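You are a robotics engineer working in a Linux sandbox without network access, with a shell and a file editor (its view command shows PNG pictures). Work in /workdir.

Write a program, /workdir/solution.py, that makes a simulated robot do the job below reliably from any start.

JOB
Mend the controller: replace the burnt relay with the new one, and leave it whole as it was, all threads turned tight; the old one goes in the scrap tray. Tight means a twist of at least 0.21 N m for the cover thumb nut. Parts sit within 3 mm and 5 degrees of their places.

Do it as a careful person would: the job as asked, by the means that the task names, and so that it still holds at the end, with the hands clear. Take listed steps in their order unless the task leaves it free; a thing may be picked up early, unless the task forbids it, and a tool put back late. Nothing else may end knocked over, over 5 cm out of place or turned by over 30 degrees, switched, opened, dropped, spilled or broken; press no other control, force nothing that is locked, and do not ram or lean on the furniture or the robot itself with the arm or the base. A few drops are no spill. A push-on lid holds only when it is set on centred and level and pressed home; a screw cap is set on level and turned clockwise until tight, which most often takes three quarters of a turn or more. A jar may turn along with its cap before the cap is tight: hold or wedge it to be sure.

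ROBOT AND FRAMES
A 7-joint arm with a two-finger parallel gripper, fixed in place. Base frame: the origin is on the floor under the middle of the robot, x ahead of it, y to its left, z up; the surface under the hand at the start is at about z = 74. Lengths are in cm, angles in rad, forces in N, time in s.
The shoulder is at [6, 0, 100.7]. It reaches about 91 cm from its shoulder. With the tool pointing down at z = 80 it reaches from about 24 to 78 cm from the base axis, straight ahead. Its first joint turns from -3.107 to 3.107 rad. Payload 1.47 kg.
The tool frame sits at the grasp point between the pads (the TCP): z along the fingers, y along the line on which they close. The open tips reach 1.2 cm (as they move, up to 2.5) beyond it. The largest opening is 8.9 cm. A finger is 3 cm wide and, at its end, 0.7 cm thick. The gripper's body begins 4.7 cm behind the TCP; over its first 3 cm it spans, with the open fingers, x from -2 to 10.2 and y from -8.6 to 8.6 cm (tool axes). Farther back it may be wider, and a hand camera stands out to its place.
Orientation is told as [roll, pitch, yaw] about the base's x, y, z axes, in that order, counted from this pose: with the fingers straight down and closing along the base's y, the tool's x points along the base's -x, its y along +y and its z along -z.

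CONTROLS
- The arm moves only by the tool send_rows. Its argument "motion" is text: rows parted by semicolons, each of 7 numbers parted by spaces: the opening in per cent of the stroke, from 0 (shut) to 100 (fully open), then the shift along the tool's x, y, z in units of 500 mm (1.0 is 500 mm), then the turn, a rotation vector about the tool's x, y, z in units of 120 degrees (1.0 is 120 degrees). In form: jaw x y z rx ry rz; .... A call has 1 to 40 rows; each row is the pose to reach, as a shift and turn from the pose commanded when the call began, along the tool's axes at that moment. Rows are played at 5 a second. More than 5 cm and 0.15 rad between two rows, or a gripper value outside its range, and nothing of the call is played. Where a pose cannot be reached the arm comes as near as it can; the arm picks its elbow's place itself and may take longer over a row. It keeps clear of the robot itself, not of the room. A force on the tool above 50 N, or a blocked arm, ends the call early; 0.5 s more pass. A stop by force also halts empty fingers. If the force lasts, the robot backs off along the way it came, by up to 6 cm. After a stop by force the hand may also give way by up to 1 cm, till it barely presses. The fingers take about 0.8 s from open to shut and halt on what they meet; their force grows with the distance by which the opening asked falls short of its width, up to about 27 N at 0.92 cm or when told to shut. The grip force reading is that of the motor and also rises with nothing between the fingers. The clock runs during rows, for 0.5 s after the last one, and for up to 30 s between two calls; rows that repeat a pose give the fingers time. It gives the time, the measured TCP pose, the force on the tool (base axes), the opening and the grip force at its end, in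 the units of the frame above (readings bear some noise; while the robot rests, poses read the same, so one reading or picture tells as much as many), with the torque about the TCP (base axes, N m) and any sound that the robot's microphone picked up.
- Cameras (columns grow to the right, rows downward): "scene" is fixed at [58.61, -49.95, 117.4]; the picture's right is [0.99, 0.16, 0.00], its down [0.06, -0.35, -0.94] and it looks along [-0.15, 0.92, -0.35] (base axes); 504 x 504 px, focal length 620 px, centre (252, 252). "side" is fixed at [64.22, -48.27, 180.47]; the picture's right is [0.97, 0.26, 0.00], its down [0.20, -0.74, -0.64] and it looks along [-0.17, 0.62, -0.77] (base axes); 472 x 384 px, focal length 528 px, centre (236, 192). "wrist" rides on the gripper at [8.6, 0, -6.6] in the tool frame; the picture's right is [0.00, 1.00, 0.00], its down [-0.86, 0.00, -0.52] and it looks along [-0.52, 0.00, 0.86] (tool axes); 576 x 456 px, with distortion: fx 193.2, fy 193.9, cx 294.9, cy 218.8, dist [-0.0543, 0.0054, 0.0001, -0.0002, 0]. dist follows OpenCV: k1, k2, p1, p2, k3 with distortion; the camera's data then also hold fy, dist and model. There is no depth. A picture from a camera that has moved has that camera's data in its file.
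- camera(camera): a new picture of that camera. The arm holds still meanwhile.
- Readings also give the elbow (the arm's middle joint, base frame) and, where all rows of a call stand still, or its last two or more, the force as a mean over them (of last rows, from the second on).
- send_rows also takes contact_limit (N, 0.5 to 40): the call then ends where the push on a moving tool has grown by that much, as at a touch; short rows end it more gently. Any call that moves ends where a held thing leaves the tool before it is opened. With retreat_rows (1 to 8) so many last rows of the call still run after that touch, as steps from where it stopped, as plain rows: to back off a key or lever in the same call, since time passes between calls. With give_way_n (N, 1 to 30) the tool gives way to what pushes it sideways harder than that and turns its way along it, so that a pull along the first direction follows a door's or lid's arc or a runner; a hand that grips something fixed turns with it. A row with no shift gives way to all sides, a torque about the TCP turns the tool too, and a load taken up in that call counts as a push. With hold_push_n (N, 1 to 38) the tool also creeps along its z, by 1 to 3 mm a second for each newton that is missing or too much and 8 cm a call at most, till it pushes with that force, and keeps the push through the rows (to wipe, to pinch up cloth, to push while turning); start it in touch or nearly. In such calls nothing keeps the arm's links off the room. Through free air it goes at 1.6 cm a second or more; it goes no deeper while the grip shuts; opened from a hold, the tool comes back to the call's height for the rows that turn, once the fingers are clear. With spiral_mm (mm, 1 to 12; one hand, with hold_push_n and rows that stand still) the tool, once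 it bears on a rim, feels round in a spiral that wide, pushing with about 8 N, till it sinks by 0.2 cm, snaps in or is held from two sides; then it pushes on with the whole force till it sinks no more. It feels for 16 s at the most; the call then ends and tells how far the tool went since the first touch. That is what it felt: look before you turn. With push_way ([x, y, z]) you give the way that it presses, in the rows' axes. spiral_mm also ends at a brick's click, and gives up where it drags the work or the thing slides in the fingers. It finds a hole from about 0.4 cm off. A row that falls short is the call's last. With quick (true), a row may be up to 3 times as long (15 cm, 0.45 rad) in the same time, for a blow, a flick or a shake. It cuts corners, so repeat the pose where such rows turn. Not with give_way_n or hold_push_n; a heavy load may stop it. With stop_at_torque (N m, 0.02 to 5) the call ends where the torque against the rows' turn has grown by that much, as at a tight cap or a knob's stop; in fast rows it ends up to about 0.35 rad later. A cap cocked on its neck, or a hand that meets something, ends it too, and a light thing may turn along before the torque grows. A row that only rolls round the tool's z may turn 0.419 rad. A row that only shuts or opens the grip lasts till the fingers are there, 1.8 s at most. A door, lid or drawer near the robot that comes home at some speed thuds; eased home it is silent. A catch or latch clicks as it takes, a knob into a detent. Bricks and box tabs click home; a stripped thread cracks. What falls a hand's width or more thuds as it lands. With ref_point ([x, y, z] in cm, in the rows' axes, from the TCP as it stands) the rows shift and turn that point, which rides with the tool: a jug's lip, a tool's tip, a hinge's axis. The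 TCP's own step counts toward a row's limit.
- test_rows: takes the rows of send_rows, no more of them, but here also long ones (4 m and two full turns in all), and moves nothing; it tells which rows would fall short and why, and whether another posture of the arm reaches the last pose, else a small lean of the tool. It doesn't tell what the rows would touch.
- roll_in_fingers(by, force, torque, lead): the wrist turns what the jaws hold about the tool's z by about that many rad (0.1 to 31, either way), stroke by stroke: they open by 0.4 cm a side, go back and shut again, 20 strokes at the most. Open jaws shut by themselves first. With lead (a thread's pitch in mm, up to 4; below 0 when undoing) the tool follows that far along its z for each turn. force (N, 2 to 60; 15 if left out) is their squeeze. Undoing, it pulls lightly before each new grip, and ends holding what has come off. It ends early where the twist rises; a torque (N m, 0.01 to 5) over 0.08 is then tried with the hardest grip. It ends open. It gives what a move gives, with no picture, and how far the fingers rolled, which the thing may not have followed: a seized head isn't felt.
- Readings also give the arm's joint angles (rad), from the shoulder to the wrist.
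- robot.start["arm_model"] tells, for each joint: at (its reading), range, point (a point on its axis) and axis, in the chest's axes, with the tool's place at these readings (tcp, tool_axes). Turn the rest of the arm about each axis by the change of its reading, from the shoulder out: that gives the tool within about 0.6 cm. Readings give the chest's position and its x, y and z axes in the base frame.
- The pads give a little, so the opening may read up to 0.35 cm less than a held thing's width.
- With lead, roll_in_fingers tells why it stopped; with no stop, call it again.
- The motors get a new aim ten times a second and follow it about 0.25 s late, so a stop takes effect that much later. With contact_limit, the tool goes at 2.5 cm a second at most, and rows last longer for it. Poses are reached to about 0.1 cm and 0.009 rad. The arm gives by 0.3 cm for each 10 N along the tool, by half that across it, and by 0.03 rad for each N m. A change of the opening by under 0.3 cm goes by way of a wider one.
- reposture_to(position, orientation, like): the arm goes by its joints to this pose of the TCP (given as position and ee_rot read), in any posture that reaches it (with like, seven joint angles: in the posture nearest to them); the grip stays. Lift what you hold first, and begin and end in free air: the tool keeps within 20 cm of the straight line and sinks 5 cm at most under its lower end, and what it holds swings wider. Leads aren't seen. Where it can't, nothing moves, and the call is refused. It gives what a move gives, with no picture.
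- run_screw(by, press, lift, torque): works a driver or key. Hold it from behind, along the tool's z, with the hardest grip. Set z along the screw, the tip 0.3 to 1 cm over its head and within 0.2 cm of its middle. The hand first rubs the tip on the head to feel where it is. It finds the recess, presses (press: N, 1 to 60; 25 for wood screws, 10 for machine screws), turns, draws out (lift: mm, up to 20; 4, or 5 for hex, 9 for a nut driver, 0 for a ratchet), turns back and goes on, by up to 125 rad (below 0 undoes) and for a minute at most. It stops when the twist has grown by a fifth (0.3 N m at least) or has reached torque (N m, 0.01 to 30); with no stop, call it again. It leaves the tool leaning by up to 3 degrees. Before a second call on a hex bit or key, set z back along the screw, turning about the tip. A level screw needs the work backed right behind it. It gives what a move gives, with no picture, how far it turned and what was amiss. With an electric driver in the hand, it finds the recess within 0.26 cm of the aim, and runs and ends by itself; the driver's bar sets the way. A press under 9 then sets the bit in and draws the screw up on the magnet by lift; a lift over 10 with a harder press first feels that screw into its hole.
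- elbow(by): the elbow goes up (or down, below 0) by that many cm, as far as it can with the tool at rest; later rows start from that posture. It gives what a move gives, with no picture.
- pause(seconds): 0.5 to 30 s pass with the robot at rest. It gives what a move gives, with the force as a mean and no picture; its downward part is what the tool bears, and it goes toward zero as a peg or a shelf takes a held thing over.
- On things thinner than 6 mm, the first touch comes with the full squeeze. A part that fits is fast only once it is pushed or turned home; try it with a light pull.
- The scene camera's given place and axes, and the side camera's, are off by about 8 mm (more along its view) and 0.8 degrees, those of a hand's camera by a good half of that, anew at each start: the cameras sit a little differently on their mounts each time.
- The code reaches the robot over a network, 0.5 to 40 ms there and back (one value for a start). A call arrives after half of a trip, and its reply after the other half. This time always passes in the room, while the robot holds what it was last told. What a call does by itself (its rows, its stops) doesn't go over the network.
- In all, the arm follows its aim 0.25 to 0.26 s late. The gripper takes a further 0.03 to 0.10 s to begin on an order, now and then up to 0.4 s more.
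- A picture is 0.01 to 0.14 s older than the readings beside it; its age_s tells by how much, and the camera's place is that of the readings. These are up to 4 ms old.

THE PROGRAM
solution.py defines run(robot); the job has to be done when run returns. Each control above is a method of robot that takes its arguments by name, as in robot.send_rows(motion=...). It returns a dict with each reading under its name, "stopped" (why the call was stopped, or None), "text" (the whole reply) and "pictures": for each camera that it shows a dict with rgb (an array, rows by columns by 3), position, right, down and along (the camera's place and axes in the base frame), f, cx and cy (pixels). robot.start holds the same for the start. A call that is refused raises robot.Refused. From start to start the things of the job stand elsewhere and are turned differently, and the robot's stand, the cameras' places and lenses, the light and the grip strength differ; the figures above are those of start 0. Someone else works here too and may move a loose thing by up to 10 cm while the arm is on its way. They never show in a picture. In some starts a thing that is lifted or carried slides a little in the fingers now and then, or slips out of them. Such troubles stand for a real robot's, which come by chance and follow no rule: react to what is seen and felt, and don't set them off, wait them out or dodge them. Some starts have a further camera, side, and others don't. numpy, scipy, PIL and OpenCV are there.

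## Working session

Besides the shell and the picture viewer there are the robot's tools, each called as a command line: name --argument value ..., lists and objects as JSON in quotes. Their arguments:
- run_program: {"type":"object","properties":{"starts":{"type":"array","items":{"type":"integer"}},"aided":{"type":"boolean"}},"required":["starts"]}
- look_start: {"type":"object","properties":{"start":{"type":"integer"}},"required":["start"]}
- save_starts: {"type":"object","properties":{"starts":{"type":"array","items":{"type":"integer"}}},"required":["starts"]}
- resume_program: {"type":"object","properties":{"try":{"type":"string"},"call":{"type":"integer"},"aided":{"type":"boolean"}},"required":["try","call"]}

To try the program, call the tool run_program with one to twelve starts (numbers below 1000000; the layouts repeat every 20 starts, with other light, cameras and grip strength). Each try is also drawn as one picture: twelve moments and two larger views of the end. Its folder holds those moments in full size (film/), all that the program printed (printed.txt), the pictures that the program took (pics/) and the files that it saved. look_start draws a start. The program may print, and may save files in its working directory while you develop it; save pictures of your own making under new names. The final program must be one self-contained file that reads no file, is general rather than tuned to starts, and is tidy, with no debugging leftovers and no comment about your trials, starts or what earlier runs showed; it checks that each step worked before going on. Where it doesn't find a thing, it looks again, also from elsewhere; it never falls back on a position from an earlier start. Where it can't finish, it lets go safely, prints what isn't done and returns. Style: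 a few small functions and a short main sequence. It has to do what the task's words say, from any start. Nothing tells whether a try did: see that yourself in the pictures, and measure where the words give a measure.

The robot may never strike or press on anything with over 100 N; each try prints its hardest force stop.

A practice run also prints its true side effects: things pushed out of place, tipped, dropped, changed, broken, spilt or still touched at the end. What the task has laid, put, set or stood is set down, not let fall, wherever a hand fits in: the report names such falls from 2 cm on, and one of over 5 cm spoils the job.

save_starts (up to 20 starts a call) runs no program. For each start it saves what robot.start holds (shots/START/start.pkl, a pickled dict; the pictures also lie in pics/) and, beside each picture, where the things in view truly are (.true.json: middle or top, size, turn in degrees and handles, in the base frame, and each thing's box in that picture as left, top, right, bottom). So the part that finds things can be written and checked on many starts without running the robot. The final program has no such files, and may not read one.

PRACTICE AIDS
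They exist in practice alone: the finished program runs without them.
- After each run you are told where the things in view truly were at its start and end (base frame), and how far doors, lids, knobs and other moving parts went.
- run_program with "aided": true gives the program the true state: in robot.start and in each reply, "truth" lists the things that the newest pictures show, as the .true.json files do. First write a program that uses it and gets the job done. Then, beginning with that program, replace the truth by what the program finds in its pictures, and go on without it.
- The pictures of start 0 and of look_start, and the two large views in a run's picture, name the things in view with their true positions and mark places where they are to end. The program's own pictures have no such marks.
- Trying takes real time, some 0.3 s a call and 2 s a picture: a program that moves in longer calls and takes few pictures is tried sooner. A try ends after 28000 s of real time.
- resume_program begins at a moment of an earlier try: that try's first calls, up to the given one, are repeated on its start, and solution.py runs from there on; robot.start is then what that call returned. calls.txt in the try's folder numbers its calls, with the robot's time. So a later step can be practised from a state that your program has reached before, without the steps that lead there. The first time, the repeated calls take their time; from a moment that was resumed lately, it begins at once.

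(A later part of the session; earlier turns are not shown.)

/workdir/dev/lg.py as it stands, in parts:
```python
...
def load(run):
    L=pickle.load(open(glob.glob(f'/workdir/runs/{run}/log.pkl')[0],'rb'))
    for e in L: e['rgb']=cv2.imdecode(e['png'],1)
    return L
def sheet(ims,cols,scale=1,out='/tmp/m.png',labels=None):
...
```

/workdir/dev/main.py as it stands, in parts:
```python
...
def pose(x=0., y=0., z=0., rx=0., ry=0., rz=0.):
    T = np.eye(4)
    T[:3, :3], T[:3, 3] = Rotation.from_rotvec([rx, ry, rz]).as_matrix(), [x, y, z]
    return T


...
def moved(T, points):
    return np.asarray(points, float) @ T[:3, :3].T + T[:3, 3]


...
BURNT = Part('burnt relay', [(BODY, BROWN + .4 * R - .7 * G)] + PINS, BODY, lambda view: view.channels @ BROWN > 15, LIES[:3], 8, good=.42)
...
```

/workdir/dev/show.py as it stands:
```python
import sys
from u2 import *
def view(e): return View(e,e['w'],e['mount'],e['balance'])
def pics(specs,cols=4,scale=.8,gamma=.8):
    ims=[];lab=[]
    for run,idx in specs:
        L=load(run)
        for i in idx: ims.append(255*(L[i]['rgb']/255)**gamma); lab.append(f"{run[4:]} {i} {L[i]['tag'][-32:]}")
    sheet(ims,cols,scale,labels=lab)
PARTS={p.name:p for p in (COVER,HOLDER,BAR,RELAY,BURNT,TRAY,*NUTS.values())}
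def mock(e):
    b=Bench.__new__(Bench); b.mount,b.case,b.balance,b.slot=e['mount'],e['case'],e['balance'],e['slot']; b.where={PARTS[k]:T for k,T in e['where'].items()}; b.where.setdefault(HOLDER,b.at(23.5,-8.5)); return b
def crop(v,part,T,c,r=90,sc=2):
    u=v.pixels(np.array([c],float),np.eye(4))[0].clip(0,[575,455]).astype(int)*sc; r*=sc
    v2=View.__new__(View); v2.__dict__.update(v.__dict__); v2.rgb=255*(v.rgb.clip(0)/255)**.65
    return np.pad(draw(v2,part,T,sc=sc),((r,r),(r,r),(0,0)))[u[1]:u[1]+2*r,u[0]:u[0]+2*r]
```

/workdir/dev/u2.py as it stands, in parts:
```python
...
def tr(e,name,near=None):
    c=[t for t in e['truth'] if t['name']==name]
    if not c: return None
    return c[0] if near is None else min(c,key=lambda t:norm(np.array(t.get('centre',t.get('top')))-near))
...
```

View /workdir/runs/015_start17/film.png

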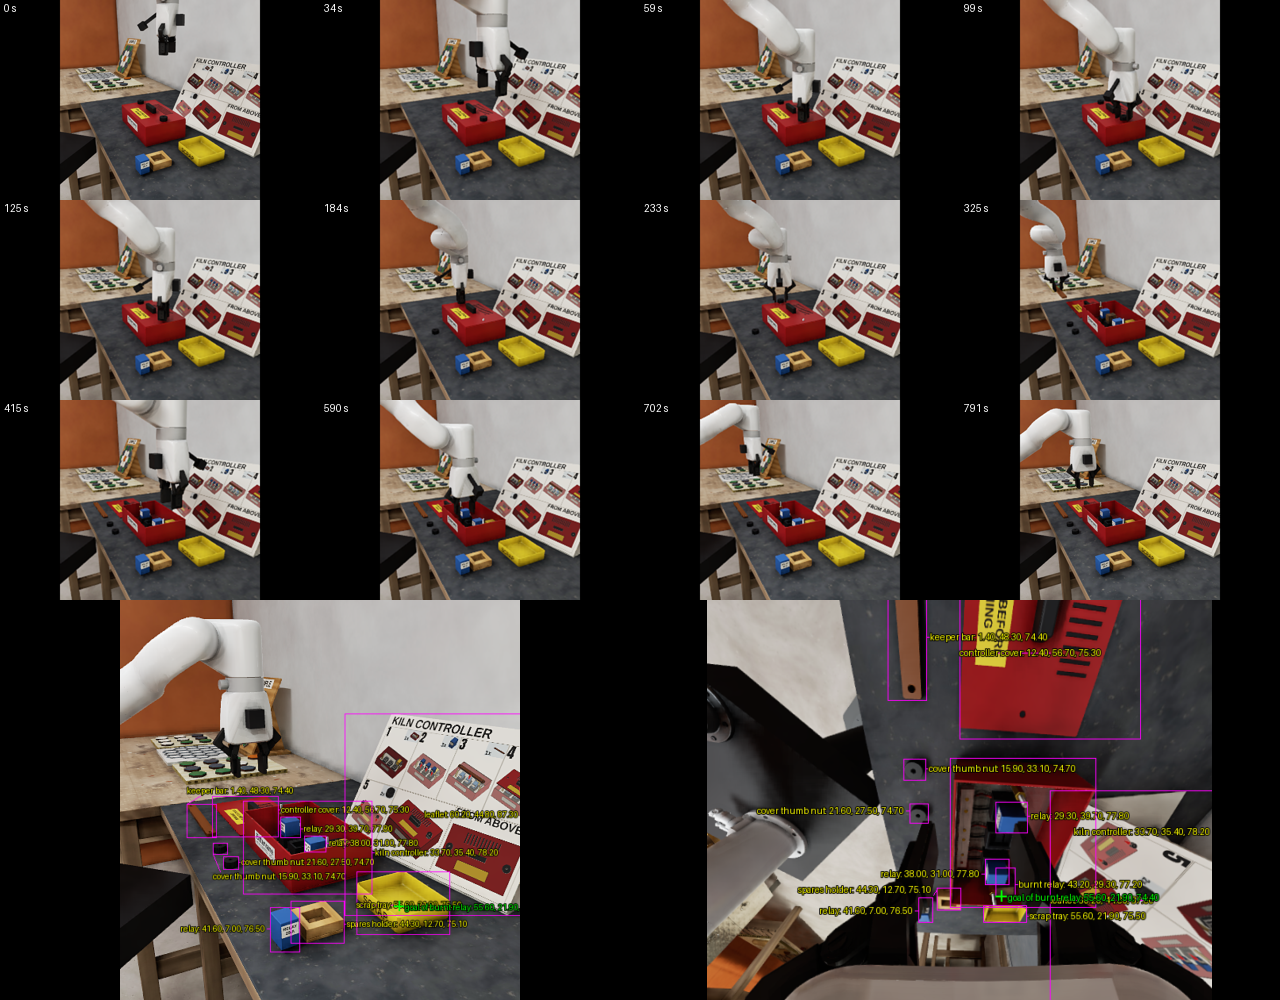

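```bash
cd /workdir/runs; awk '/===== scrap/{f=1} f' 015_start17/trace.txt | cut -c1-230 | grep -v 'PIC' | tail -n +91 | head -70; grep PIC 015_start17/trace.txt | tail -45 | awk '{print $1,$3,$4}' | tr '\n' ';'
```

```text
  633.5    take>grasp>find>inspect>look>travel>move   [30.09 -2.79 13.48  0.    0.    1.98] F [0.8, 0.9, -0.8] Mz 0.01 w 5.0 q [-1.44  0.82  1.13  1.63] 
  635.0    take>grasp>find>inspect>look>travel>move   [30.74 -2.31 12.18 -0.    0.    1.56] F [-1.0, -0.3, -0.2] Mz -0.01 w 5.0 q [-1.43  0.9   1.16  1.99] 
  636.6    take>grasp>find>inspect>look>travel>move   [23.84 -7.15 12.05 -0.   -0.    1.56] F [-0.5, 0.6, 0.4] Mz 0.03 w 5.0 q [-1.65  0.92  1.12  2.02] 
  636.6 * spot burnt relay None none cpu 6.0
  636.6 * spot burnt relay None none cpu 3.4
  651.5    take>grasp>find>look_from>look>travel>move   [  2.92 -15.53  20.08   0.    -0.    -1.99] F [-0.9, 0.7, 0.8] Mz 0.02 w 5.0 q [-2.27  1.14  2.19 -0.65] 
  653.0    take>grasp>find>look_from>look>travel>move   [ -0.1  -16.63  21.17  -0.     0.01  -1.57] F [1.2, -0.1, -0.5] Mz -0.02 w 5.0 q [-2.31  1.1   2.21 -0.98] 
  653.0 * spot burnt relay None none cpu 9.1
  665.1    take>grasp>find>look_from>look>travel>move   [ 36.1  -16.53  21.27  -0.    -0.    -1.57] F [0.0, -0.1, 0.3] Mz -0.01 w 5.0 q [-1.98  1.1   1.74 -1.68] 
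  665.1 * spot burnt relay None none cpu 4.7
  673.6    take>grasp>find>look_from>look>travel>move   [-16.08 -16.94  20.92   0.    -0.    -1.57] F [-0.1, -0.5, -0.9] Mz -0.01 w 5.0 q [-2.28  1.28  2.28 -0.45] 
  673.6 * spot burnt relay [-36.8  -21.63   2.45  -0.34  -1.43   0.33] no truth cpu 9.1
  685.8    take>grasp>find>inspect>look>travel>move   [-33.82 -27.29  12.23  -0.    -0.    -0.03] F [0.4, -0.3, -0.8] Mz 0.0 w 5.0 q [-2.12  1.69  2.28 -1.3 ] ['out of reach, approached as far as the arm can: row 12 (row 12: joint
  687.4    take>grasp>find>inspect>look>travel>move   [-39.93 -20.68  12.15   0.     0.     0.02] F [-0.4, -0.7, 0.6] Mz 0.01 w 5.0 q [-1.99  1.67  2.04 -1.31] 
  687.4 * spot burnt relay None none cpu 6.7
  687.4 * spot burnt relay None none cpu 4.6
  701.8    take>grasp>find>look_from>look>travel>move   [-27.26  -6.32  20.42  -0.01   0.    -1.5 ] F [0.1, 0.7, -0.1] Mz -0.02 w 5.0 q [-2.08  1.48  2.08 -0.2 ] ['out of reach, approached as far as the arm can: row 12 (row 12: th
  701.8 * spot burnt relay [-41.47 -13.41   0.86  -0.02   0.67   1.45] ERR [-51.54 -14.86  -0.29] yaw 81.9 tilt 35/0 cpu 9.7
  714.3    take>grasp>find>inspect>look>travel>move   [-36.17  -6.27  16.53  -0.    -0.01  -0.11] F [0.5, 0.2, -0.6] Mz 0.0 w 5.0 q [-2.16  1.77  2.16 -1.34] ['out of reach, approached as far as the arm can: row 11 (row 11: the ar
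  717.5    take>grasp>find>inspect>look>travel>move   [-39.45 -12.29  12.06   0.    -0.     1.41] F [0.3, -0.5, -0.3] Mz 0.01 w 5.0 q [-2.07  1.79  2.1  -2.76] 
  717.5 * spot burnt relay None none cpu 8.4
  717.5 * spot burnt relay None none cpu 7.6
  738.2    take>grasp>find>look_from>look>travel>move   [-36.15 -16.36  20.22  -0.    -0.    -1.3 ] F [0.1, 0.9, -0.5] Mz 0.0 w 5.0 q [-2.15  1.56  2.17 -0.13] 
  739.5    take>grasp>find>look_from>look>travel>move   [-35.91 -16.74  21.08  -0.    -0.    -1.57] F [-0.6, 0.2, -0.2] Mz 0.0 w 5.0 q [-2.17  1.54  2.19  0.13] 
  739.5 * spot burnt relay [-45.17 -20.34   5.78   2.7    0.11  -0.63] no truth cpu 4.6
  747.8    take>grasp>find>inspect>look>travel>move   [-40.47 -26.72  12.03  -0.    -0.     0.16] F [0.5, -0.3, 0.3] Mz 0.01 w 5.0 q [-2.03  1.69  2.1  -1.37] 
  749.4    take>grasp>find>inspect>look>travel>move   [-46.62 -20.76  12.15   0.     0.     0.17] F [0.1, -0.2, 0.1] Mz 0.02 w 5.0 q [-2.02  1.75  2.02 -1.3 ] 
  749.4 * spot burnt relay None none cpu 8.8
  749.4 * spot burnt relay None none cpu 5.2
  766.1    take>grasp>find>look_from>look>travel>move   [-12.66  -6.08  17.58   0.     0.     0.07] F [0.5, 0.6, -0.5] Mz 0.0 w 5.0 q [-2.1   1.44  2.11 -2.15] ['out of reach, approached as far as the arm can: row 10 (row 10: the 
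  766.1 * spot burnt relay [12.75  2.43  4.69  0.01 -0.93  0.  ] ERR [-0.34 -0.05  3.  ] yaw -10.2 tilt 53/0 cpu 5.7
  766.1    test_rows would fall short: row 1 (row 1: the arm would meet the robot's body; short by 26.1 cm and 0.07 rad; another posture of the arm reaches the last pose)
  766.1    test_rows would fall short: row 1, 2, 3, 4 (row 1: the arm would meet the robot's body; short by 6.5 cm and 0.803 rad; another posture of the arm reaches the la
  766.1 !! find the burnt relay is out of reach
  766.1 !! grasp the burnt relay is out of reach
  772.8    let_go>fingers   [-12.7   -6.1   17.54   0.     0.     0.07] F [0.1, 0.3, 0.8] Mz 0.02 w 5.0 q [-2.09  1.44  2.11 -2.15] 
  773.5    let_go>rise>move   [-12.7   -6.1   17.54   0.     0.     0.07] F [-0.3, 0.2, 0.1] Mz 0.0 w 5.0 q [-2.09  1.44  2.11 -2.15] ['out of reach, approached as far as the arm can: row 1 (row 1: the arm would meet the robot']
  774.6    let_go>travel>move   [-12.7   -6.1   17.54   0.     0.     0.07] F [0.1, 0.3, 0.7] Mz 0.02 w 5.0 q [-2.09  1.44  2.11 -2.15] 
  775.4    rise>move   [-12.7   -6.1   17.54   0.     0.     0.07] F [0.3, -0.4, 0.3] Mz 0.01 w 5.0 q [-2.09  1.44  2.11 -2.15] ['out of reach, approached as far as the arm can: row 1 (row 1: the arm would meet the robot']
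  776.2     elbow {'by': 20} [-12.7   -6.1   17.54   0.     0.     0.07] F [0.2, 0.5, 0.0] Mz -0.01 w 5.0 q [-2.09  1.44  2.11 -2.15] ['out of reach, approached as far as the arm can: row 1']
  776.9    rise>move   [-12.7   -6.1   17.54   0.     0.     0.07] F [0.0, 0.2, -0.2] Mz -0.02 w 5.0 q [-2.09  1.44  2.11 -2.15] ['out of reach, approached as far as the arm can: row 1 (row 1: the arm would meet the robot']
  777.9    let_go>fingers   [-12.7   -6.1   17.54   0.     0.     0.07] F [0.7, -0.6, -0.4] Mz -0.02 w 5.0 q [-2.09  1.44  2.11 -2.15] 
  778.6    let_go>rise>move   [-12.7   -6.1   17.54   0.     0.     0.07] F [-0.1, 0.6, -0.3] Mz -0.01 w 5.0 q [-2.09  1.44  2.11 -2.15] ['out of reach, approached as far as the arm can: row 1 (row 1: the arm would meet the robot'
  779.7    let_go>travel>move   [-12.7   -6.1   17.54   0.     0.     0.07] F [-0.2, -0.3, -0.5] Mz -0.01 w 5.0 q [-2.09  1.44  2.11 -2.15] 
  780.4    rise>move   [-12.7   -6.1   17.54   0.     0.     0.07] F [-0.2, 0.0, -0.3] Mz -0.01 w 5.0 q [-2.09  1.44  2.11 -2.15] ['out of reach, approached as far as the arm can: row 1 (row 1: the arm would meet the robot']
  781.3     elbow {'by': 20} [-12.7   -6.1   17.54   0.     0.     0.07] F [1.5, -0.5, 0.0] Mz 0.0 w 5.0 q [-2.09  1.44  2.11 -2.15] ['out of reach, approached as far as the arm can: row 1']
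  782.0    rise>move   [-12.7   -6.1   17.54   0.     0.     0.07] F [0.2, -0.3, -0.6] Mz -0.02 w 5.0 q [-2.09  1.44  2.11 -2.15] ['out of reach, approached as far as the arm can: row 1 (row 1: the arm would meet the robot']
  782.9    let_go>fingers   [-12.7   -6.1   17.54   0.     0.     0.07] F [-0.2, 0.6, -0.3] Mz -0.02 w 5.0 q [-2.09  1.44  2.11 -2.15] 
  783.6    let_go>rise>move   [-12.7   -6.1   17.54   0.     0.     0.07] F [0.3, 0.2, 0.0] Mz 0.02 w 5.0 q [-2.09  1.44  2.11 -2.15] ['out of reach, approached as far as the arm can: row 1 (row 1: the arm would meet the robot']
  784.8    let_go>travel>move   [-12.7   -6.1   17.54   0.     0.     0.07] F [-0.1, 0.8, 0.7] Mz 0.03 w 5.0 q [-2.09  1.44  2.11 -2.15] 
  785.5    rise>move   [-12.7   -6.1   17.54   0.     0.     0.07] F [-0.1, -1.4, 0.6] Mz -0.02 w 5.0 q [-2.09  1.44  2.11 -2.15] ['out of reach, approached as far as the arm can: row 1 (row 1: the arm would meet the robot']
  786.3     elbow {'by': 20} [-12.7   -6.1   17.54   0.     0.     0.07] F [0.2, -0.4, 0.1] Mz 0.01 w 5.0 q [-2.09  1.44  2.11 -2.15] ['out of reach, approached as far as the arm can: row 1']
  787.0    rise>move   [-12.7   -6.1   17.54   0.     0.     0.07] F [-0.6, 0.8, 0.7] Mz -0.01 w 5.0 q [-2.09  1.44  2.11 -2.15] ['out of reach, approached as far as the arm can: row 1 (row 1: the arm would meet the robot']
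  788.0    let_go>fingers   [-12.7   -6.1   17.54   0.     0.     0.07] F [-1.0, 0.6, 0.7] Mz -0.01 w 5.0 q [-2.09  1.44  2.11 -2.15] 
  788.7    let_go>rise>move   [-12.7   -6.1   17.54   0.     0.     0.07] F [-0.4, -0.6, 0.6] Mz 0.0 w 5.0 q [-2.09  1.44  2.11 -2.15] ['out of reach, approached as far as the arm can: row 1 (row 1: the arm would meet the robot']
  789.9    let_go>travel>move   [-12.7   -6.1   17.54   0.     0.     0.07] F [-0.2, -0.7, 0.2] Mz 0.0 w 5.0 q [-2.09  1.44  2.11 -2.15] 
  790.6    rise>move   [-12.7   -6.1   17.54   0.     0.     0.07] F [-0.5, 1.4, -0.2] Mz 0.01 w 5.0 q [-2.09  1.44  2.11 -2.15] ['out of reach, approached as far as the arm can: row 1 (row 1: the arm would meet the robot']
367.5 31 scrap>take>grasp>find>measure_case>look_from>look;396.2 32 scrap>find>inspect>look;397.8 33 scrap>find>inspect>look;401.8 34 scrap>take>grasp>find>look_from>look;416.6 35 scrap>take>grasp>find>inspect>look;418.2 36 scrap>take>grasp>find>inspect>look;418.2 37 scrap>take>grasp>find>look;440.3 38 scrap>take>grasp>find>look_from>look;453.9 39 scrap>take>grasp>find>look_from>look;466.2 40 scrap>take>grasp>find>look_from>look;483.2 41 scrap>take>grasp>find>inspect>look;484.8 42 scrap>take>grasp>find>inspect>look;499.8 43 scrap>take>grasp>find>inspect>look;501.4 44 scrap>take>grasp>find>inspect>look;526.2 45 scrap>find>inspect>look;527.8 46 scrap>find>inspect>look;534.5 47 scrap>take>grasp>find>look_from>look;547.8 48 scrap>take>grasp>find>inspect>look;549.4 49 scrap>take>grasp>find>inspect>look;549.4 50 scrap>take>grasp>find>look;576.2 51 scrap>take>grasp>find>inspect>look;577.8 52 scrap>take>grasp>find>inspect>look;590.2 53 scrap>take>grasp>find>inspect>look;591.8 54 scrap>take>grasp>find>inspect>look;591.8 55 scrap>take>grasp>find>look;612.3 56 scrap>take>grasp>find>look_from>look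;620.3 57 scrap>take>grasp>find>look_from>look;635.0 58 scrap>take>grasp>find>inspect>look;636.6 59 scrap>take>grasp>find>inspect>look;636.6 60 scrap>take>grasp>find>look;653.0 61 scrap>take>grasp>find>look_from>look;665.1 62 scrap>take>grasp>find>look_from>look;673.6 63 scrap>take>grasp>find>look_from>look;685.8 64 scrap>take>grasp>find>inspect>look;687.4 65 scrap>take>grasp>find>inspect>look;687.4 66 scrap>take>grasp>find>look;701.8 67 scrap>take>grasp>find>look_from>look;714.3 68 scrap>take>grasp>find>inspect>look;717.5 69 scrap>take>grasp>find>inspect>look;717.5 70 scrap>take>grasp>find>look;739.5 71 scrap>take>grasp>find>look_from>look;747.8 72 scrap>take>grasp>find>inspect>look;749.4 73 scrap>take>grasp>find>inspect>look;749.4 74 scrap>take>grasp>find>look;766.1 75 scrap>take>grasp>find>look_from>look;
```

```bash
cd /workdir/dev; export OMP_NUM_THREADS=1; cat > a.py <<'E'
from show import *
L=load('015_start17')
ims=[];lab=[]
for i,e in enumerate(L):
    if e['t']<460 or e['t']>600: continue
    t=tr(e,'burnt relay')
    if not t: continue
    c=np.array(t['centre']); T=pose(*c-[0,0,2.5],rz=np.radians(t['yaw']))
    v=view(e); ims.append(crop(v,BURNT,T,c,r=80)); lab.append(f'{i} {e["t"]}')
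print(t, moved(inv(e['case']),c))
sheet(ims,5,1,labels=lab)
E
python a.py
```

```text
{'name': 'burnt relay', 'centre': [43.2, 29.3, 77.2], 'size': [2.8, 3.4, 5.0], 'yaw': 145.0, 'tilt': 0, 'foot_top_z': [74.7, 79.7]} [11.09   2.462  3.138]
```

View /tmp/m.png

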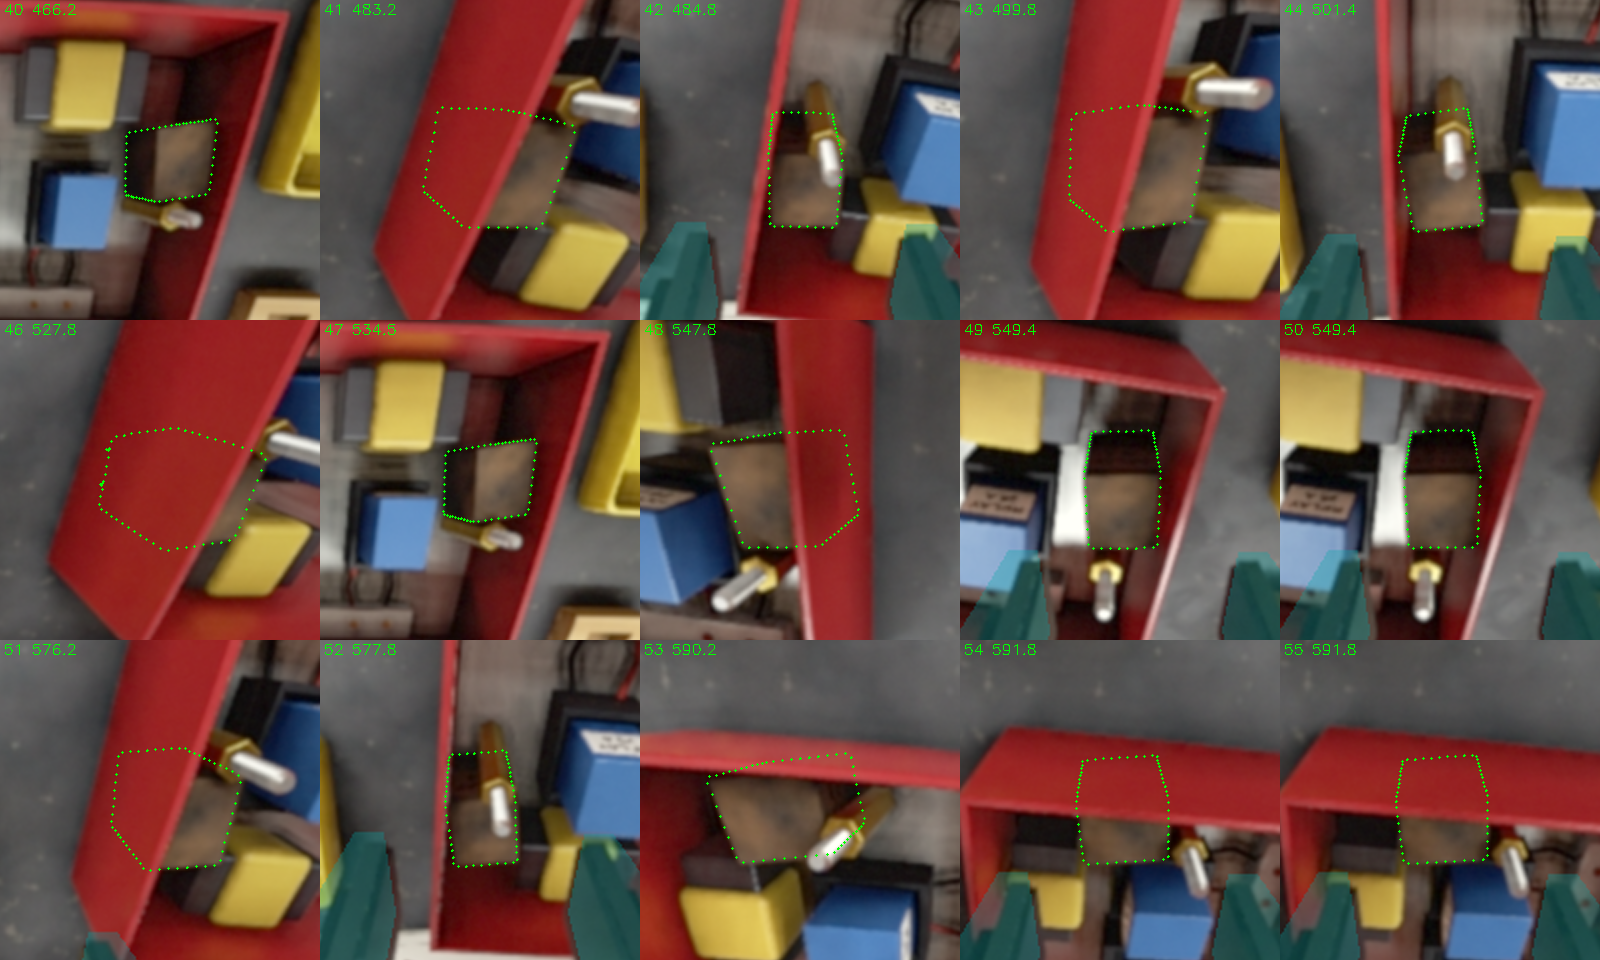

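```bash
cd /workdir/runs; for s in 19 12; do echo "#### $s"; awk '/===== take_off .*keeper/{f=1} /===== scrap/{f=0} f' 015_start$s/trace.txt | grep -E '\* |!!|left the|=====|lift' | cut -c1-200 | head -50; done
```

```text
#### 19
  327.6 ===== take_off ['keeper bar'] ERR [-0.06  0.01 -0.04] yaw 0.09
  338.0 * measure_case ERR [-0.04 -0.03 -0.04] yaw 0.11 cpu 0.2
  338.0 * find keeper bar [-0.   0.   6.3  0.   0.  -0. ] ERR [-0.01 -0.05  0.  ] yaw 0.1 tilt 0/0 cpu 0.2
  347.4 * grasp keeper bar held [ 1.49 -0.   -2.63 -0.    0.    0.  ] cpu 0.2
  349.5    take>lift>rise>move  {'contact_limit': 30} [-1.45  0.05 11.5   0.   -0.   -0.  ] F [-0.1, -0.1, 1.0] Mz 0.0 w 0.0 q [ 0.8  -0.45  0.95 -1.32] ['stopped in row 8: the held thing left the too
  359.8 * spot keeper bar None none cpu 5.6
  367.1 * spot keeper bar None none cpu 3.3
  372.4 * spot keeper bar None none cpu 6.3
  381.4 * spot keeper bar None none cpu 5.2
  390.0 * spot keeper bar [-0.43  0.02  6.5  -0.01  0.08 -3.14] ERR [-0.3  -0.05  0.2 ] yaw 0.2 tilt 3/0 cpu 8.0
  403.1 * spot keeper bar [-0.14  0.12  6.24 -0.01  0.26 -3.13] ERR [-0.    0.   -0.07] yaw 0.3 tilt 10/0 cpu 6.2
  403.1 * find keeper bar [-0.14  0.12  6.24 -0.01  0.26 -3.13] ERR [-0.    0.   -0.07] yaw 0.3 tilt 10/0 cpu 35.1
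  417.8 * grasp keeper bar held [ 1.44  0.   -2.85 -0.01  0.02 -3.14] cpu 35.3
  419.9    take>lift>rise>move  {'contact_limit': 30} [-1.59 -0.29 11.36  0.17  0.    0.  ] F [0.0, -0.1, -1.0] Mz -0.05 w 2.28 q [ 0.6  -0.29  0.64 -1.44] 
  419.9 * free_place keeper bar [-32.  -13.5   0.    0.    0.   -0. ] cpu 0.0
  419.9 * free_place keeper bar [-32.  -13.5   0.    0.    0.   -0. ] cpu 0.0
  419.9 * free_place keeper bar [-32.  -13.5   0.    0.    0.   -0. ] cpu 0.0
  419.9 * free_place keeper bar [-32.  -13.5   0.    0.    0.   -0. ] cpu 0.0
  425.9 * spot keeper bar None none cpu 4.7
  432.7 * spot keeper bar None none cpu 3.4
  438.5 * spot keeper bar None none cpu 5.6
  447.6 * spot keeper bar None none cpu 4.2
  454.1 * spot keeper bar None none cpu 5.1
  465.2 * spot keeper bar None none cpu 6.4
  473.9 * spot keeper bar None none cpu 5.0
  486.2 * spot keeper bar None none cpu 1.6
  491.6 * spot keeper bar None none cpu 4.0
  497.6 * spot keeper bar None none cpu 3.0
  503.0 * spot keeper bar None none cpu 3.4
  510.0 * spot keeper bar None none cpu 2.2
  514.3 * spot keeper bar None none cpu 1.2
  521.2 * spot keeper bar None none cpu 3.8
  527.3 * spot keeper bar None none cpu 1.9
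  536.4 * spot keeper bar None none cpu 1.7
  536.4 !! find the keeper bar is not to be seen
  536.4 !! grasp the keeper bar is not to be seen
  536.4 * free_place keeper bar [-32.  -13.5   0.    0.    0.   -0. ] cpu 0.0
  536.4 * free_place keeper bar [-32.  -13.5   0.    0.    0.   -0. ] cpu 0.0
  536.4 * free_place keeper bar [-32.  -13.5   0.    0.    0.   -0. ] cpu 0.0
  543.9 * spot keeper bar None none cpu 3.5
  549.4 * spot keeper bar None none cpu 2.9
  554.7 * spot keeper bar None none cpu 6.6
  564.9 * spot keeper bar None none cpu 3.8
  571.1 * spot keeper bar None none cpu 4.0
  581.0 * spot keeper bar None none cpu 5.4
  588.6 * spot keeper bar None none cpu 6.3
  602.4 * spot keeper bar None none cpu 2.0
  608.1 * spot keeper bar None none cpu 4.9
  615.1 * spot keeper bar None none cpu 2.7
  620.2 * spot keeper bar None none cpu 5.3
#### 12
  296.6 ===== take_off ['keeper bar'] ERR [-0.04  0.02 -0.02] yaw 0.03
  307.0 * measure_case ERR [-0.03 -0.01 -0.02] yaw 0.05 cpu 0.2
  307.0 * find keeper bar [-0.  -0.   6.3  0.   0.   0. ] ERR [-0.01 -0.03  0.  ] yaw 0.0 tilt 0/0 cpu 0.2
  316.3 * grasp keeper bar held [ 1.5  -0.   -2.61 -0.    0.    3.14] cpu 0.3
  318.4    take>lift>rise>move  {'contact_limit': 30} [ 1.46  0.03 11.49  0.   -0.   -3.14] F [-0.9, 0.4, -1.0] Mz 0.0 w 2.19 q [ 0.36 -0.12  0.83  1.53] 
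  318.4 * free_place keeper bar [-32.  -13.5   0.    0.    0.   -0. ] cpu 0.0
  333.1 * spot keeper bar [-30.21 -12.71   0.    -0.    -0.    -3.14] ERR [-0.02  0.03  0.  ] yaw 0.4 tilt 0/0 cpu 0.1
  338.2 * spot keeper bar [-30.16 -12.72   0.    -0.    -0.    -3.14] ERR [0.03 0.03 0.  ] yaw 0.3 tilt 0/0 cpu 0.1
  338.2 * find keeper bar [-30.16 -12.72   0.    -0.    -0.    -3.14] ERR [0.03 0.03 0.  ] yaw 0.3 tilt 0/0 cpu 0.5
  346.9 * grasp keeper bar held [ 1.55 -0.   -2.66  0.01  0.    3.14] cpu 0.6
  349.0    take>lift>rise>move  {'contact_limit': 30} [-31.65 -12.79   5.17   0.    -0.     0.  ] F [-0.1, -0.4, -0.4] Mz 0.03 w 2.21 q [ 0.49 -0.24  0.62 -0.76] 
  349.0 * free_place keeper bar [-32.  -13.5   0.    0.    0.   -0. ] cpu 0.0
  349.0 * free_place keeper bar [-32.  -13.5   0.    0.    0.   -0. ] cpu 0.0
  349.0 * free_place keeper bar [-32.  -13.5   0.    0.    0.   -0. ] cpu 0.0
  349.0 * free_place keeper bar [-32.  -13.5   0.    0.    0.   -0. ] cpu 0.0
  355.0 * spot keeper bar None none cpu 4.2
  361.8 * spot keeper bar None none cpu 6.7
  370.9 * spot keeper bar None none cpu 6.3
  380.6 * spot keeper bar None none cpu 3.5
  386.1 * spot keeper bar None none cpu 4.3
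  393.0 * spot keeper bar None none cpu 4.7
  399.9 * spot keeper bar None none cpu 4.8
  406.9 * spot keeper bar None none cpu 2.7
  416.3 * spot keeper bar None none cpu 2.8
  421.9 * spot keeper bar None none cpu 3.9
  428.3 * spot keeper bar None none cpu 3.5
  435.2 * spot keeper bar None none cpu 3.6
  440.8 * spot keeper bar None none cpu 6.3
  449.7 * spot keeper bar None none cpu 3.0
  454.9 * spot keeper bar None none cpu 1.7
  458.7 * spot keeper bar None none cpu 1.5
  458.7 !! find the keeper bar is not to be seen
  458.7 !! grasp the keeper bar is not to be seen
  458.7 * free_place keeper bar [-32.  -13.5   0.    0.    0.   -0. ] cpu 0.0
  468.0 * has_slid False [0.63 0.65] keeper bar held [ 1.56  0.03 -2.72  0.02  0.01  3.14] ERR [-0.03  0.01 -0.06] yaw 0.2 tilt 0/0 cpu 1.3
  476.3 * lower -0.04 cpu 0.0
  488.0 * spot keeper bar [-31.93 -13.4    0.    -0.    -0.    -0.  ] ERR [ 0.04 -0.02  0.  ] yaw -0.1 tilt 0/0 cpu 0.1
  488.0 * find keeper bar [-31.93 -13.4    0.    -0.    -0.    -0.  ] ERR [ 0.04 -0.02  0.  ] yaw -0.1 tilt 0/0 cpu 0.2
  498.9 * grasp keeper bar held [ 1.45  0.   -2.6   0.   -0.   -3.14] cpu 0.4
  501.1    take>lift>rise>move  {'contact_limit': 30} [-30.55 -13.42   5.07  -0.     0.     3.14] F [-0.1, -0.4, 0.1] Mz 0.02 w 2.19 q [ 0.52 -0.23  0.6   2.37] 
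  501.1 * free_place keeper bar [-32.  -13.5   0.    0.    0.   -0. ] cpu 0.0
  503.9 * has_slid False [0.59 0.63] keeper bar held [ 1.55  0.01 -2.64  0.    0.    3.14] ERR [-0.07  0.   -0.05] yaw -0.2 tilt 0/0 cpu 1.3
  514.5 * lower -0.08 cpu 0.0
  520.6 * confirm True keeper bar [-31.97 -13.41   0.     0.    -0.     0.  ] ERR [0.06 0.04 0.  ] yaw 0.3 tilt 0/0 cpu 0.1
```

```bash
cd /workdir/runs; echo "### 6"; grep -B12 -A3 'does not get there' 015_start6/trace.txt | cut -c1-230 | head -40;  for s in 1 16; do echo "#### $s"; grep -B4 -A22 'left the tool' 015_start$s/trace.txt | grep -E '\* |!!|left the|=====|lift|rise' | cut -c1-200 | head -24; done; echo "### 8";  awk '/===== scrap/{f=1} /===== plug/{f=0} f' 015_start8/trace.txt | grep -E '\* |!!|left the|=====|lift' | cut -c1-200
```

```text
### 6
  400.7 * has_slid True [0.52 0.72] burnt relay held [ 0.2  -0.01 -5.1  -0.01 -0.09  0.02] ERR [ 0.05  0.   -0.1 ] yaw 0.6 tilt 5/1 cpu 0.3
  402.2    carry>travel>move   [25.14  6.32 14.7  -0.02  0.09  0.77] F [-0.9, -0.1, -0.8] Mz 0.01 w 3.43 q [ 0.19 -0.11  1.5  -2.6 ] 
  402.2    PIC 34 scrap>carry>has_slid>look
  402.2 * has_slid False [0.58 0.66] burnt relay held [ 0.2  -0.01 -5.1  -0.01 -0.09  0.02] ERR [ 0.05  0.02 -0.1 ] yaw 1.1 tilt 0/5 cpu 0.3
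  402.2    PIC 35 scrap>look
  404.0    put>carry>travel>move   [25.13  6.15 14.78 -0.03  0.09  0.77] F [-0.4, 0.7, -0.1] Mz 0.03 w 3.43 q [ 0.19 -0.11  1.5  -2.6 ] 
  404.0    PIC 36 scrap>put>carry>has_slid>look
  404.0 * has_slid True [0.59 0.76] burnt relay held [ 0.5   0.   -5.07 -0.01 -0.19  0.02] ERR [ 0.07  0.03 -0.03] yaw 0.9 tilt 6/5 cpu 0.3
  405.3    put>carry>travel>move   [25.24  6.13 14.8  -0.04  0.11  0.77] F [-0.3, -0.4, 0.6] Mz -0.04 w 3.43 q [ 0.19 -0.1   1.61 -2.62] ['out of reach, approached as far as the arm can: row 1 (row 1: the arm is stretched; short '
  405.3    PIC 37 scrap>put>carry>has_slid>look
  405.3 * has_slid False [0.71 0.72] burnt relay held [ 0.5   0.   -5.07 -0.01 -0.19  0.02] ERR [ 0.05  0.04 -0.1 ] yaw 1.0 tilt 4/7 cpu 0.3
  408.1    put>lower>move  {'contact_limit': 4} [25.07  6.07 11.09 -0.05  0.14  0.78] F [-0.3, -0.3, -0.3] Mz 0.03 w 3.43 q [ 0.16 -0.08  1.61 -2.63] ['out of reach, approached as far as the arm can: row 7 (row 7: the arm is stret
  408.1 !! lower the hand does not get there
  408.1 * free_place burnt relay [  7. -15.   0.   0.   0.   0.] cpu 0.0
  409.1    lay_aside>put>carry>travel>rise>move   [24.92  5.93 12.99 -0.05  0.14  0.78] F [0.1, 0.1, 0.0] Mz 0.04 w 3.43 q [ 0.15 -0.07  1.65 -2.63] ['out of reach, approached as far as the arm can: row 2 (row 2: the arm is stretc
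  412.5    lay_aside>put>carry>travel>move   [  7.31 -15.34  14.82   0.08   0.18  -0.8 ] F [-0.2, -0.1, -0.3] Mz -0.02 w 3.43 q [ 0.07  0.23  0.7  -1.03] 
#### 1
#### 16
  530.0 * grasp keeper bar held [ 1.48  0.   -2.7  -0.   -0.    3.14] cpu 0.4
  532.2    take>lift>rise>move  {'contact_limit': 30} [-33.58 -13.65   5.1   -0.     0.     0.  ] F [-0.6, -0.5, -0.3] Mz 0.02 w 2.17 q [ 0.93 -0.56  0.69 -0.34] 
  534.0    seat>carry>travel>rise>move   [-33.54 -13.66  12.29  -0.     0.     0.  ] F [0.2, -0.2, 0.3] Mz 0.02 w 2.17 q [ 1.15 -0.3   0.83 -0.52] 
  536.0    seat>carry>travel>move   [-20.1   -8.03  12.57  -0.     0.    -0.  ] F [-0.6, -0.5, 0.2] Mz -0.01 w 0.0 q [ 1.15  0.07  0.79 -1.11] ['heard: thud', 'stopped in row 8: the held thing left th
  539.5    let_go>rise>move   [-20.3   -8.1   15.66  -0.     0.     0.  ] F [0.0, -0.5, 0.3] Mz 0.0 w 1.42 q [ 1.09  0.19  0.89 -1.21] 
  542.0    rise>move   [-20.25  -8.18  20.94  -0.     0.     0.  ] F [1.0, -0.7, -0.1] Mz 0.01 w 1.42 q [ 0.99  0.27  1.07 -1.28] 
  548.9 * measure_case ERR [-0.09  0.02  0.02] yaw 0.15 cpu 0.2
  551.0 * spot keeper bar [-28.4  -12.44   0.    -0.    -0.    -3.04] ERR [-0.02  0.02  0.  ] yaw -0.2 tilt 0/0 cpu 0.2
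  556.3 * spot keeper bar [-28.42 -12.45   0.    -0.    -0.    -3.04] ERR [-0.04  0.01  0.  ] yaw -0.2 tilt 0/0 cpu 0.3
  556.3 * find keeper bar [-28.42 -12.45   0.    -0.    -0.    -3.04] ERR [-0.04  0.01  0.  ] yaw -0.2 tilt 0/0 cpu 0.7
### 8
  342.4 ===== scrap [] ERR [ 0.02 -0.08 -0.  ] yaw -0.09
  353.0 * measure_case ERR [ 0.02 -0.07 -0.  ] yaw -0.06 cpu 0.2
  358.1 * spot scrap tray [24.97  6.02  0.    0.    0.   -0.  ] ERR [0.01 0.01 0.  ] yaw -0.2 tilt 0/None cpu 0.4
  358.1 * find scrap tray [24.97  6.02  0.    0.    0.   -0.  ] ERR [0.01 0.01 0.  ] yaw -0.2 tilt 0/None cpu 0.6
  368.2 * measure_case ERR [ 0.04 -0.08 -0.  ] yaw -0.03 cpu 0.2
  368.2 * find burnt relay [0.  0.  1.3 0.  0.  0. ] ERR [ 0.08 -0.03  0.  ] yaw -0.0 tilt 0/0 cpu 0.2
  377.4 * grasp burnt relay held [ 0.01 -0.01 -5.04 -0.   -0.   -3.14] cpu 0.2
  379.6    take>lift>rise>move  {'contact_limit': 30} [0.06 0.04 8.85 0.   0.   3.14] F [-0.5, 0.0, -2.0] Mz 0.02 w 3.38 q [ 0.3  -0.13  0.76  1.48] ['heard: pop']
  384.3 * has_slid True [0.27 0.66] burnt relay held [ 1.24 -0.08 -5.83 -0.49  0.    3.09] ERR [-0.27  0.36 -0.92] yaw -1.0 tilt 18/0 cpu 0.4
  387.5 * has_slid False [0.62 0.68] burnt relay held [ 1.24 -0.08 -5.83 -0.49  0.    3.09] ERR [-0.06  0.12 -0.97] yaw -1.1 tilt 0/18 cpu 0.4
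  391.4 * has_slid False [0.63 0.61] burnt relay held [ 1.24 -0.08 -5.83 -0.49  0.    3.09] ERR [-0.07  0.05 -0.99] yaw -0.3 tilt 0/18 cpu 0.4
  399.1 * lower -0.84 cpu 0.0
  408.1 * spot burnt relay [19.77  6.82 -0.3  -0.29  0.66 -1.56] ERR [-1.04  0.33 -0.11] yaw 79.1 tilt 37/90 cpu 6.2
  417.6 * spot burnt relay [24.66  6.01  1.37  2.22  0.01 -2.22] ERR [-0.03  0.08 -0.43] yaw -3.6 tilt 90/90 cpu 5.6
  426.5 * spot burnt relay [18.65  6.35  0.04  0.13  1.11  0.02] ERR [-1.3   0.21 -0.67] yaw 5.8 tilt 64/90 cpu 6.9
  436.8 * spot burnt relay [24.49  5.97  1.37 -2.22  0.01  2.22] ERR [-0.2   0.08 -0.43] yaw -4.7 tilt 90/90 cpu 0.7
  442.7 * spot burnt relay [18.72  6.    1.37  0.01  1.57 -0.01] ERR [-0.97  0.07 -0.43] yaw -4.5 tilt 90/90 cpu 5.0
  450.9 * spot burnt relay [24.61  6.    1.37  2.22  0.01 -2.22] ERR [-0.08  0.08 -0.43] yaw -3.7 tilt 90/90 cpu 7.6
  461.8 * spot burnt relay [24.6   6.02  1.37  2.22  0.01 -2.22] ERR [-0.09  0.09 -0.43] yaw -3.7 tilt 90/90 cpu 6.1
  461.8 * find burnt relay [24.6   6.02  1.37  2.22  0.01 -2.22] ERR [-0.09  0.09 -0.43] yaw -3.7 tilt 90/90 cpu 38.9
  461.8 * confirm False burnt relay [24.6   6.02  1.37  2.22  0.01 -2.22] ERR [-0.09  0.09 -0.43] yaw -3.7 tilt 90/90 cpu 39.0
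  471.0 * spot scrap tray [24.93  6.    0.    0.    0.   -0.  ] ERR [ 0.05 -0.05  0.  ] yaw -0.1 tilt 0/None cpu 0.7
  471.0 * find scrap tray [24.93  6.    0.    0.    0.   -0.  ] ERR [ 0.05 -0.05  0.  ] yaw -0.1 tilt 0/None cpu 0.8
```

```bash
cd /workdir/runs; grep -h test_rows 015_start12/trace.txt 015_start19/trace.txt | cut -c1-200 | head -12; echo; grep -c test_rows 015_start*/trace.txt; grep -B3 -A12 'stopped in row.*left' 015_start1/trace.txt | cut -c1-220 | head -30; cd ../dev; cat lg.py
```

```text
  349.0    test_rows would fall short: row 4 (row 4: joint 7 at its end (1 is at the shoulder); short by 0.2 cm and 0.157 rad; another posture of the arm reaches the last 
  349.0    test_rows would fall short: row 4 (row 4: joint 7 at its end (1 is at the shoulder); short by 0.2 cm and 0.157 rad; another posture of the arm reaches the last 
  349.0    test_rows would fall short: row 4 (row 4: joint 7 at its end (1 is at the shoulder); short by 0.2 cm and 0.157 rad; another posture of the arm reaches the last 
  349.0    test_rows would fall short: row 4 (row 4: joint 7 at its end (1 is at the shoulder); short by 0.2 cm and 0.157 rad; another posture of the arm reaches the last 
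  419.9    test_rows would fall short: row 4 (row 4: joint 7 at its end (1 is at the shoulder); short by 0.4 cm and 0.262 rad; another posture of the arm reaches the last 
  419.9    test_rows would fall short: row 4 (row 4: joint 7 at its end (1 is at the shoulder); short by 0.4 cm and 0.262 rad; another posture of the arm reaches the last 
  419.9    test_rows would fall short: row 4 (row 4: joint 7 at its end (1 is at the shoulder); short by 0.4 cm and 0.262 rad; another posture of the arm reaches the last 
  419.9    test_rows would fall short: row 4 (row 4: joint 7 at its end (1 is at the shoulder); short by 0.4 cm and 0.262 rad; another posture of the arm reaches the last 
  536.4    test_rows would fall short: row 4 (row 4: joint 7 at its end (1 is at the shoulder); short by 0.8 cm and 0.262 rad; another posture of the arm reaches the last 
  536.4    test_rows would fall short: row 4 (row 4: joint 7 at its end (1 is at the shoulder); short by 0.8 cm and 0.262 rad; another posture of the arm reaches the last 
  536.4    test_rows would fall short: row 4 (row 4: joint 7 at its end (1 is at the shoulder); short by 0.8 cm and 0.262 rad; another posture of the arm reaches the last 
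  658.6    test_rows would fall short: row 4 (row 4: joint 7 at its end (1 is at the shoulder); short by 1.0 cm and 0.262 rad; another posture of the arm reaches the last 

015_start1/trace.txt:0
015_start10/trace.txt:0
015_start12/trace.txt:4
015_start14/trace.txt:0
015_start15/trace.txt:0
015_start16/trace.txt:0
015_start17/trace.txt:3
015_start18/trace.txt:1
015_start19/trace.txt:14
015_start5/trace.txt:0
015_start6/trace.txt:0
015_start8/trace.txt:0
import pickle,cv2,numpy as np,glob
def load(run):
    L=pickle.load(open(glob.glob(f'/workdir/runs/{run}/log.pkl')[0],'rb'))
    for e in L: e['rgb']=cv2.imdecode(e['png'],1)
    return L
def sheet(ims,cols,scale=1,out='/tmp/m.png',labels=None):
    o=[]
    for k,i in enumerate(ims):
        if i.ndim==2: i=np.dstack([i]*3)
        i=cv2.resize(np.ascontiguousarray(np.clip(i,0,255).astype(np.uint8)[:,:,::-1]),None,fx=scale,fy=scale,interpolation=cv2.INTER_CUBIC if scale>1 else cv2.INTER_AREA)
        if labels: cv2.putText(i,str(labels[k]),(3,14),0,.5,(0,255,0),1)
        o.append(i)
    h=max(i.shape[0] for i in o);w=max(i.shape[1] for i in o)
    o=[np.pad(i,((0,h-i.shape[0]),(0,w-i.shape[1]),(0,0))) for i in o]
    while len(o)%cols:o.append(o[0]*0)
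    cv2.imwrite(out,np.vstack([np.hstack(o[k:k+cols]) for k in range(0,len(o),cols)]))
```

```bash
cd /workdir/runs; awk '/===== plug/{f=1} /===== put_back/{f=0} f' 015_start18/trace.txt | grep -E '\* |!!|left the|=====|lift|reposture' | cut -c1-200; echo; grep -h -B1 'held thing left' 0*/trace.txt | grep -v INJ | cut -c1-140 | tail -40
```

```text
  439.1 ===== plug_in [] ERR [-0.04 -0.06  0.03] yaw 0.13
  452.9 * measure_case ERR [-0.04 -0.05  0.03] yaw 0.17 cpu 0.2
  458.8 * spot new relay [18.97 -9.98  1.67  0.84 -1.66 -1.66] ERR [ 0.03 -0.01 -0.03] yaw 0.5 tilt 90/90 cpu 2.4
  458.8 * find new relay [18.97 -9.98  1.67  0.84 -1.66 -1.66] ERR [ 0.03 -0.01 -0.03] yaw 0.5 tilt 90/90 cpu 2.6
  458.8 * free_place new relay [  7. -15.   0.   0.   0.  -0.] cpu 0.0
  464.5 * spot new relay [ 18.97 -10.01   1.67   0.83  -1.67  -1.67] ERR [ 0.03 -0.03 -0.03] yaw 0.3 tilt 90/90 cpu 1.5
  464.5 * find new relay [ 18.97 -10.01   1.67   0.83  -1.67  -1.67] ERR [ 0.03 -0.03 -0.03] yaw 0.3 tilt 90/90 cpu 1.6
  474.9 !! grasp the new relay has moved
  493.6 * measure_case ERR [-0.04 -0.06  0.03] yaw 0.16 cpu 0.2
  499.5 * spot new relay [ 15.39 -16.71   1.67   0.84  -1.66  -1.66] ERR [ 0.01  0.02 -0.03] yaw 0.7 tilt 90/90 cpu 2.1
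  505.0 * spot new relay [ 15.38 -16.73   1.67   0.83  -1.67  -1.67] ERR [ 0.    0.01 -0.03] yaw 0.3 tilt 90/90 cpu 2.0
  505.0 * find new relay [ 15.38 -16.73   1.67   0.83  -1.67  -1.67] ERR [ 0.    0.01 -0.03] yaw 0.3 tilt 90/90 cpu 4.3
  505.0 * free_place new relay [  7. -15.   0.   0.   0.   0.] cpu 0.0
  510.2 * spot new relay [ 15.4  -16.74   1.67   0.83  -1.66  -1.66] ERR [ 0.02  0.   -0.03] yaw 0.4 tilt 90/90 cpu 1.9
  510.2 * find new relay [ 15.4  -16.74   1.67   0.83  -1.66  -1.66] ERR [ 0.02  0.   -0.03] yaw 0.4 tilt 90/90 cpu 2.0
  522.5 * grasp new relay held [-2.93  0.01 -1.7   1.21  1.21  1.2 ] cpu 2.2
  524.7    stand_up>take>lift>rise>move  {'contact_limit': 30} [ 13.09 -14.93   5.87   0.     0.     2.51] F [0.4, -1.0, -0.7] Mz 0.0 w 2.77 q [ 0.21 -0.06  0.59  1.83] 
  528.8 * has_slid False [0.72 0.75] new relay held [-2.93  0.01 -1.7   1.21  1.21  1.2 ] ERR [ 0.08 -0.03  0.01] yaw -0.4 tilt 90/90 cpu 0.5
  537.3 * lower 0.01 cpu 0.0
  550.9 * spot new relay [  9.79 -14.22   1.67   1.33  -0.99  -0.99] ERR [ 0.1   0.   -0.03] yaw 0.1 tilt 90/90 cpu 1.5
  550.9 * find new relay [  9.79 -14.22   1.67   1.33  -0.99  -0.99] ERR [ 0.1   0.   -0.03] yaw 0.1 tilt 90/90 cpu 1.7
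  568.3 * grasp new relay held [-1.57 -0.02 -4.57  0.48  0.48  1.52] cpu 1.8
  570.4    stand_up>take>lift>rise>move  {'contact_limit': 30} [  5.3  -15.63   5.42   1.33   0.2   -2.56] F [-0.1, -0.1, -1.0] Mz 0.04 w 2.81 q [ 0.66 -1.52  1.11  2.7 ] 
  577.3 * has_slid False [0.7  0.74] new relay held [-1.57 -0.02 -4.57  0.48  0.48  1.52] ERR [-0.05  0.02 -0.05] yaw 0.6 tilt 0/0 cpu 0.5
  584.8 * lower -0.05 cpu 0.0
  597.6 * spot new relay [  7.05 -15.01   0.    -0.    -0.    -2.35] ERR [ 0.04 -0.07  0.  ] yaw 0.6 tilt 0/0 cpu 1.3
  597.6 * find new relay [  7.05 -15.01   0.    -0.    -0.    -2.35] ERR [ 0.04 -0.07  0.  ] yaw 0.6 tilt 0/0 cpu 1.5
  602.1 * spot new relay [  7.06 -15.     0.     0.     0.     0.79] ERR [ 0.04 -0.06  0.  ] yaw 0.5 tilt 0/0 cpu 1.9
  602.1 * find new relay [  7.06 -15.     0.     0.     0.     0.79] ERR [ 0.04 -0.06  0.  ] yaw 0.5 tilt 0/0 cpu 2.0
  611.6 * grasp new relay held [-0.01  0.01 -4.97 -0.    0.01 -3.14] cpu 2.1
  613.7    take>lift>rise>move  {'contact_limit': 30} [  6.99 -15.04   7.55  -0.     0.    -2.35] F [0.2, 0.3, 0.1] Mz 0.02 w 3.41 q [ 0.1  -0.    0.62  0.49] 
  617.8 * has_slid False [0.69 0.76] new relay held [-0.01  0.01 -4.97 -0.    0.01 -3.14] ERR [-0.06 -0.02 -0.02] yaw 0.4 tilt 0/0 cpu 0.3
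  625.2 * lower 0.63 cpu 0.0
  625.2 * has_slid False [0.68 0.79] new relay held [-0.01  0.01 -4.97 -0.    0.01 -3.14] ERR [-0.01 -0.05  0.03] yaw 0.0 tilt 0/0 cpu 0.5

  534.0    seat>carry>travel>rise>move   [-33.54 -13.66  12.29  -0.     0.     0.  ] F [0.2, -0.2, 0.3] Mz 0.02 w 2.17 q [ 1.15 -0.3   0.83 
  536.0    seat>carry>travel>move   [-20.1   -8.03  12.57  -0.     0.    -0.  ] F [-0.6, -0.5, 0.2] Mz -0.01 w 0.0 q [ 1.15  0.07  0.79 -1.1
--
  384.8    carry>travel>rise>move   [ 0.06 -0.07 14.85  0.   -0.01 -0.  ] F [0.4, 0.1, -0.9] Mz 0.01 w 3.41 q [ 0.28 -0.02  0.87 -1.43] 
  387.5    carry>travel>move   [22.39  5.25 14.73 -0.01 -0.01  0.7 ] F [0.7, -0.8, 0.0] Mz 0.01 w 0.0 q [ 0.14 -0.06  0.93 -2.55] ['stopped 
--
  347.4 * grasp keeper bar held [ 1.49 -0.   -2.63 -0.    0.    0.  ] cpu 0.2
  349.5    take>lift>rise>move  {'contact_limit': 30} [-1.45  0.05 11.5   0.   -0.   -0.  ] F [-0.1, -0.1, 1.0] Mz 0.0 w 0.0 q [ 0.8  -0.45 
```

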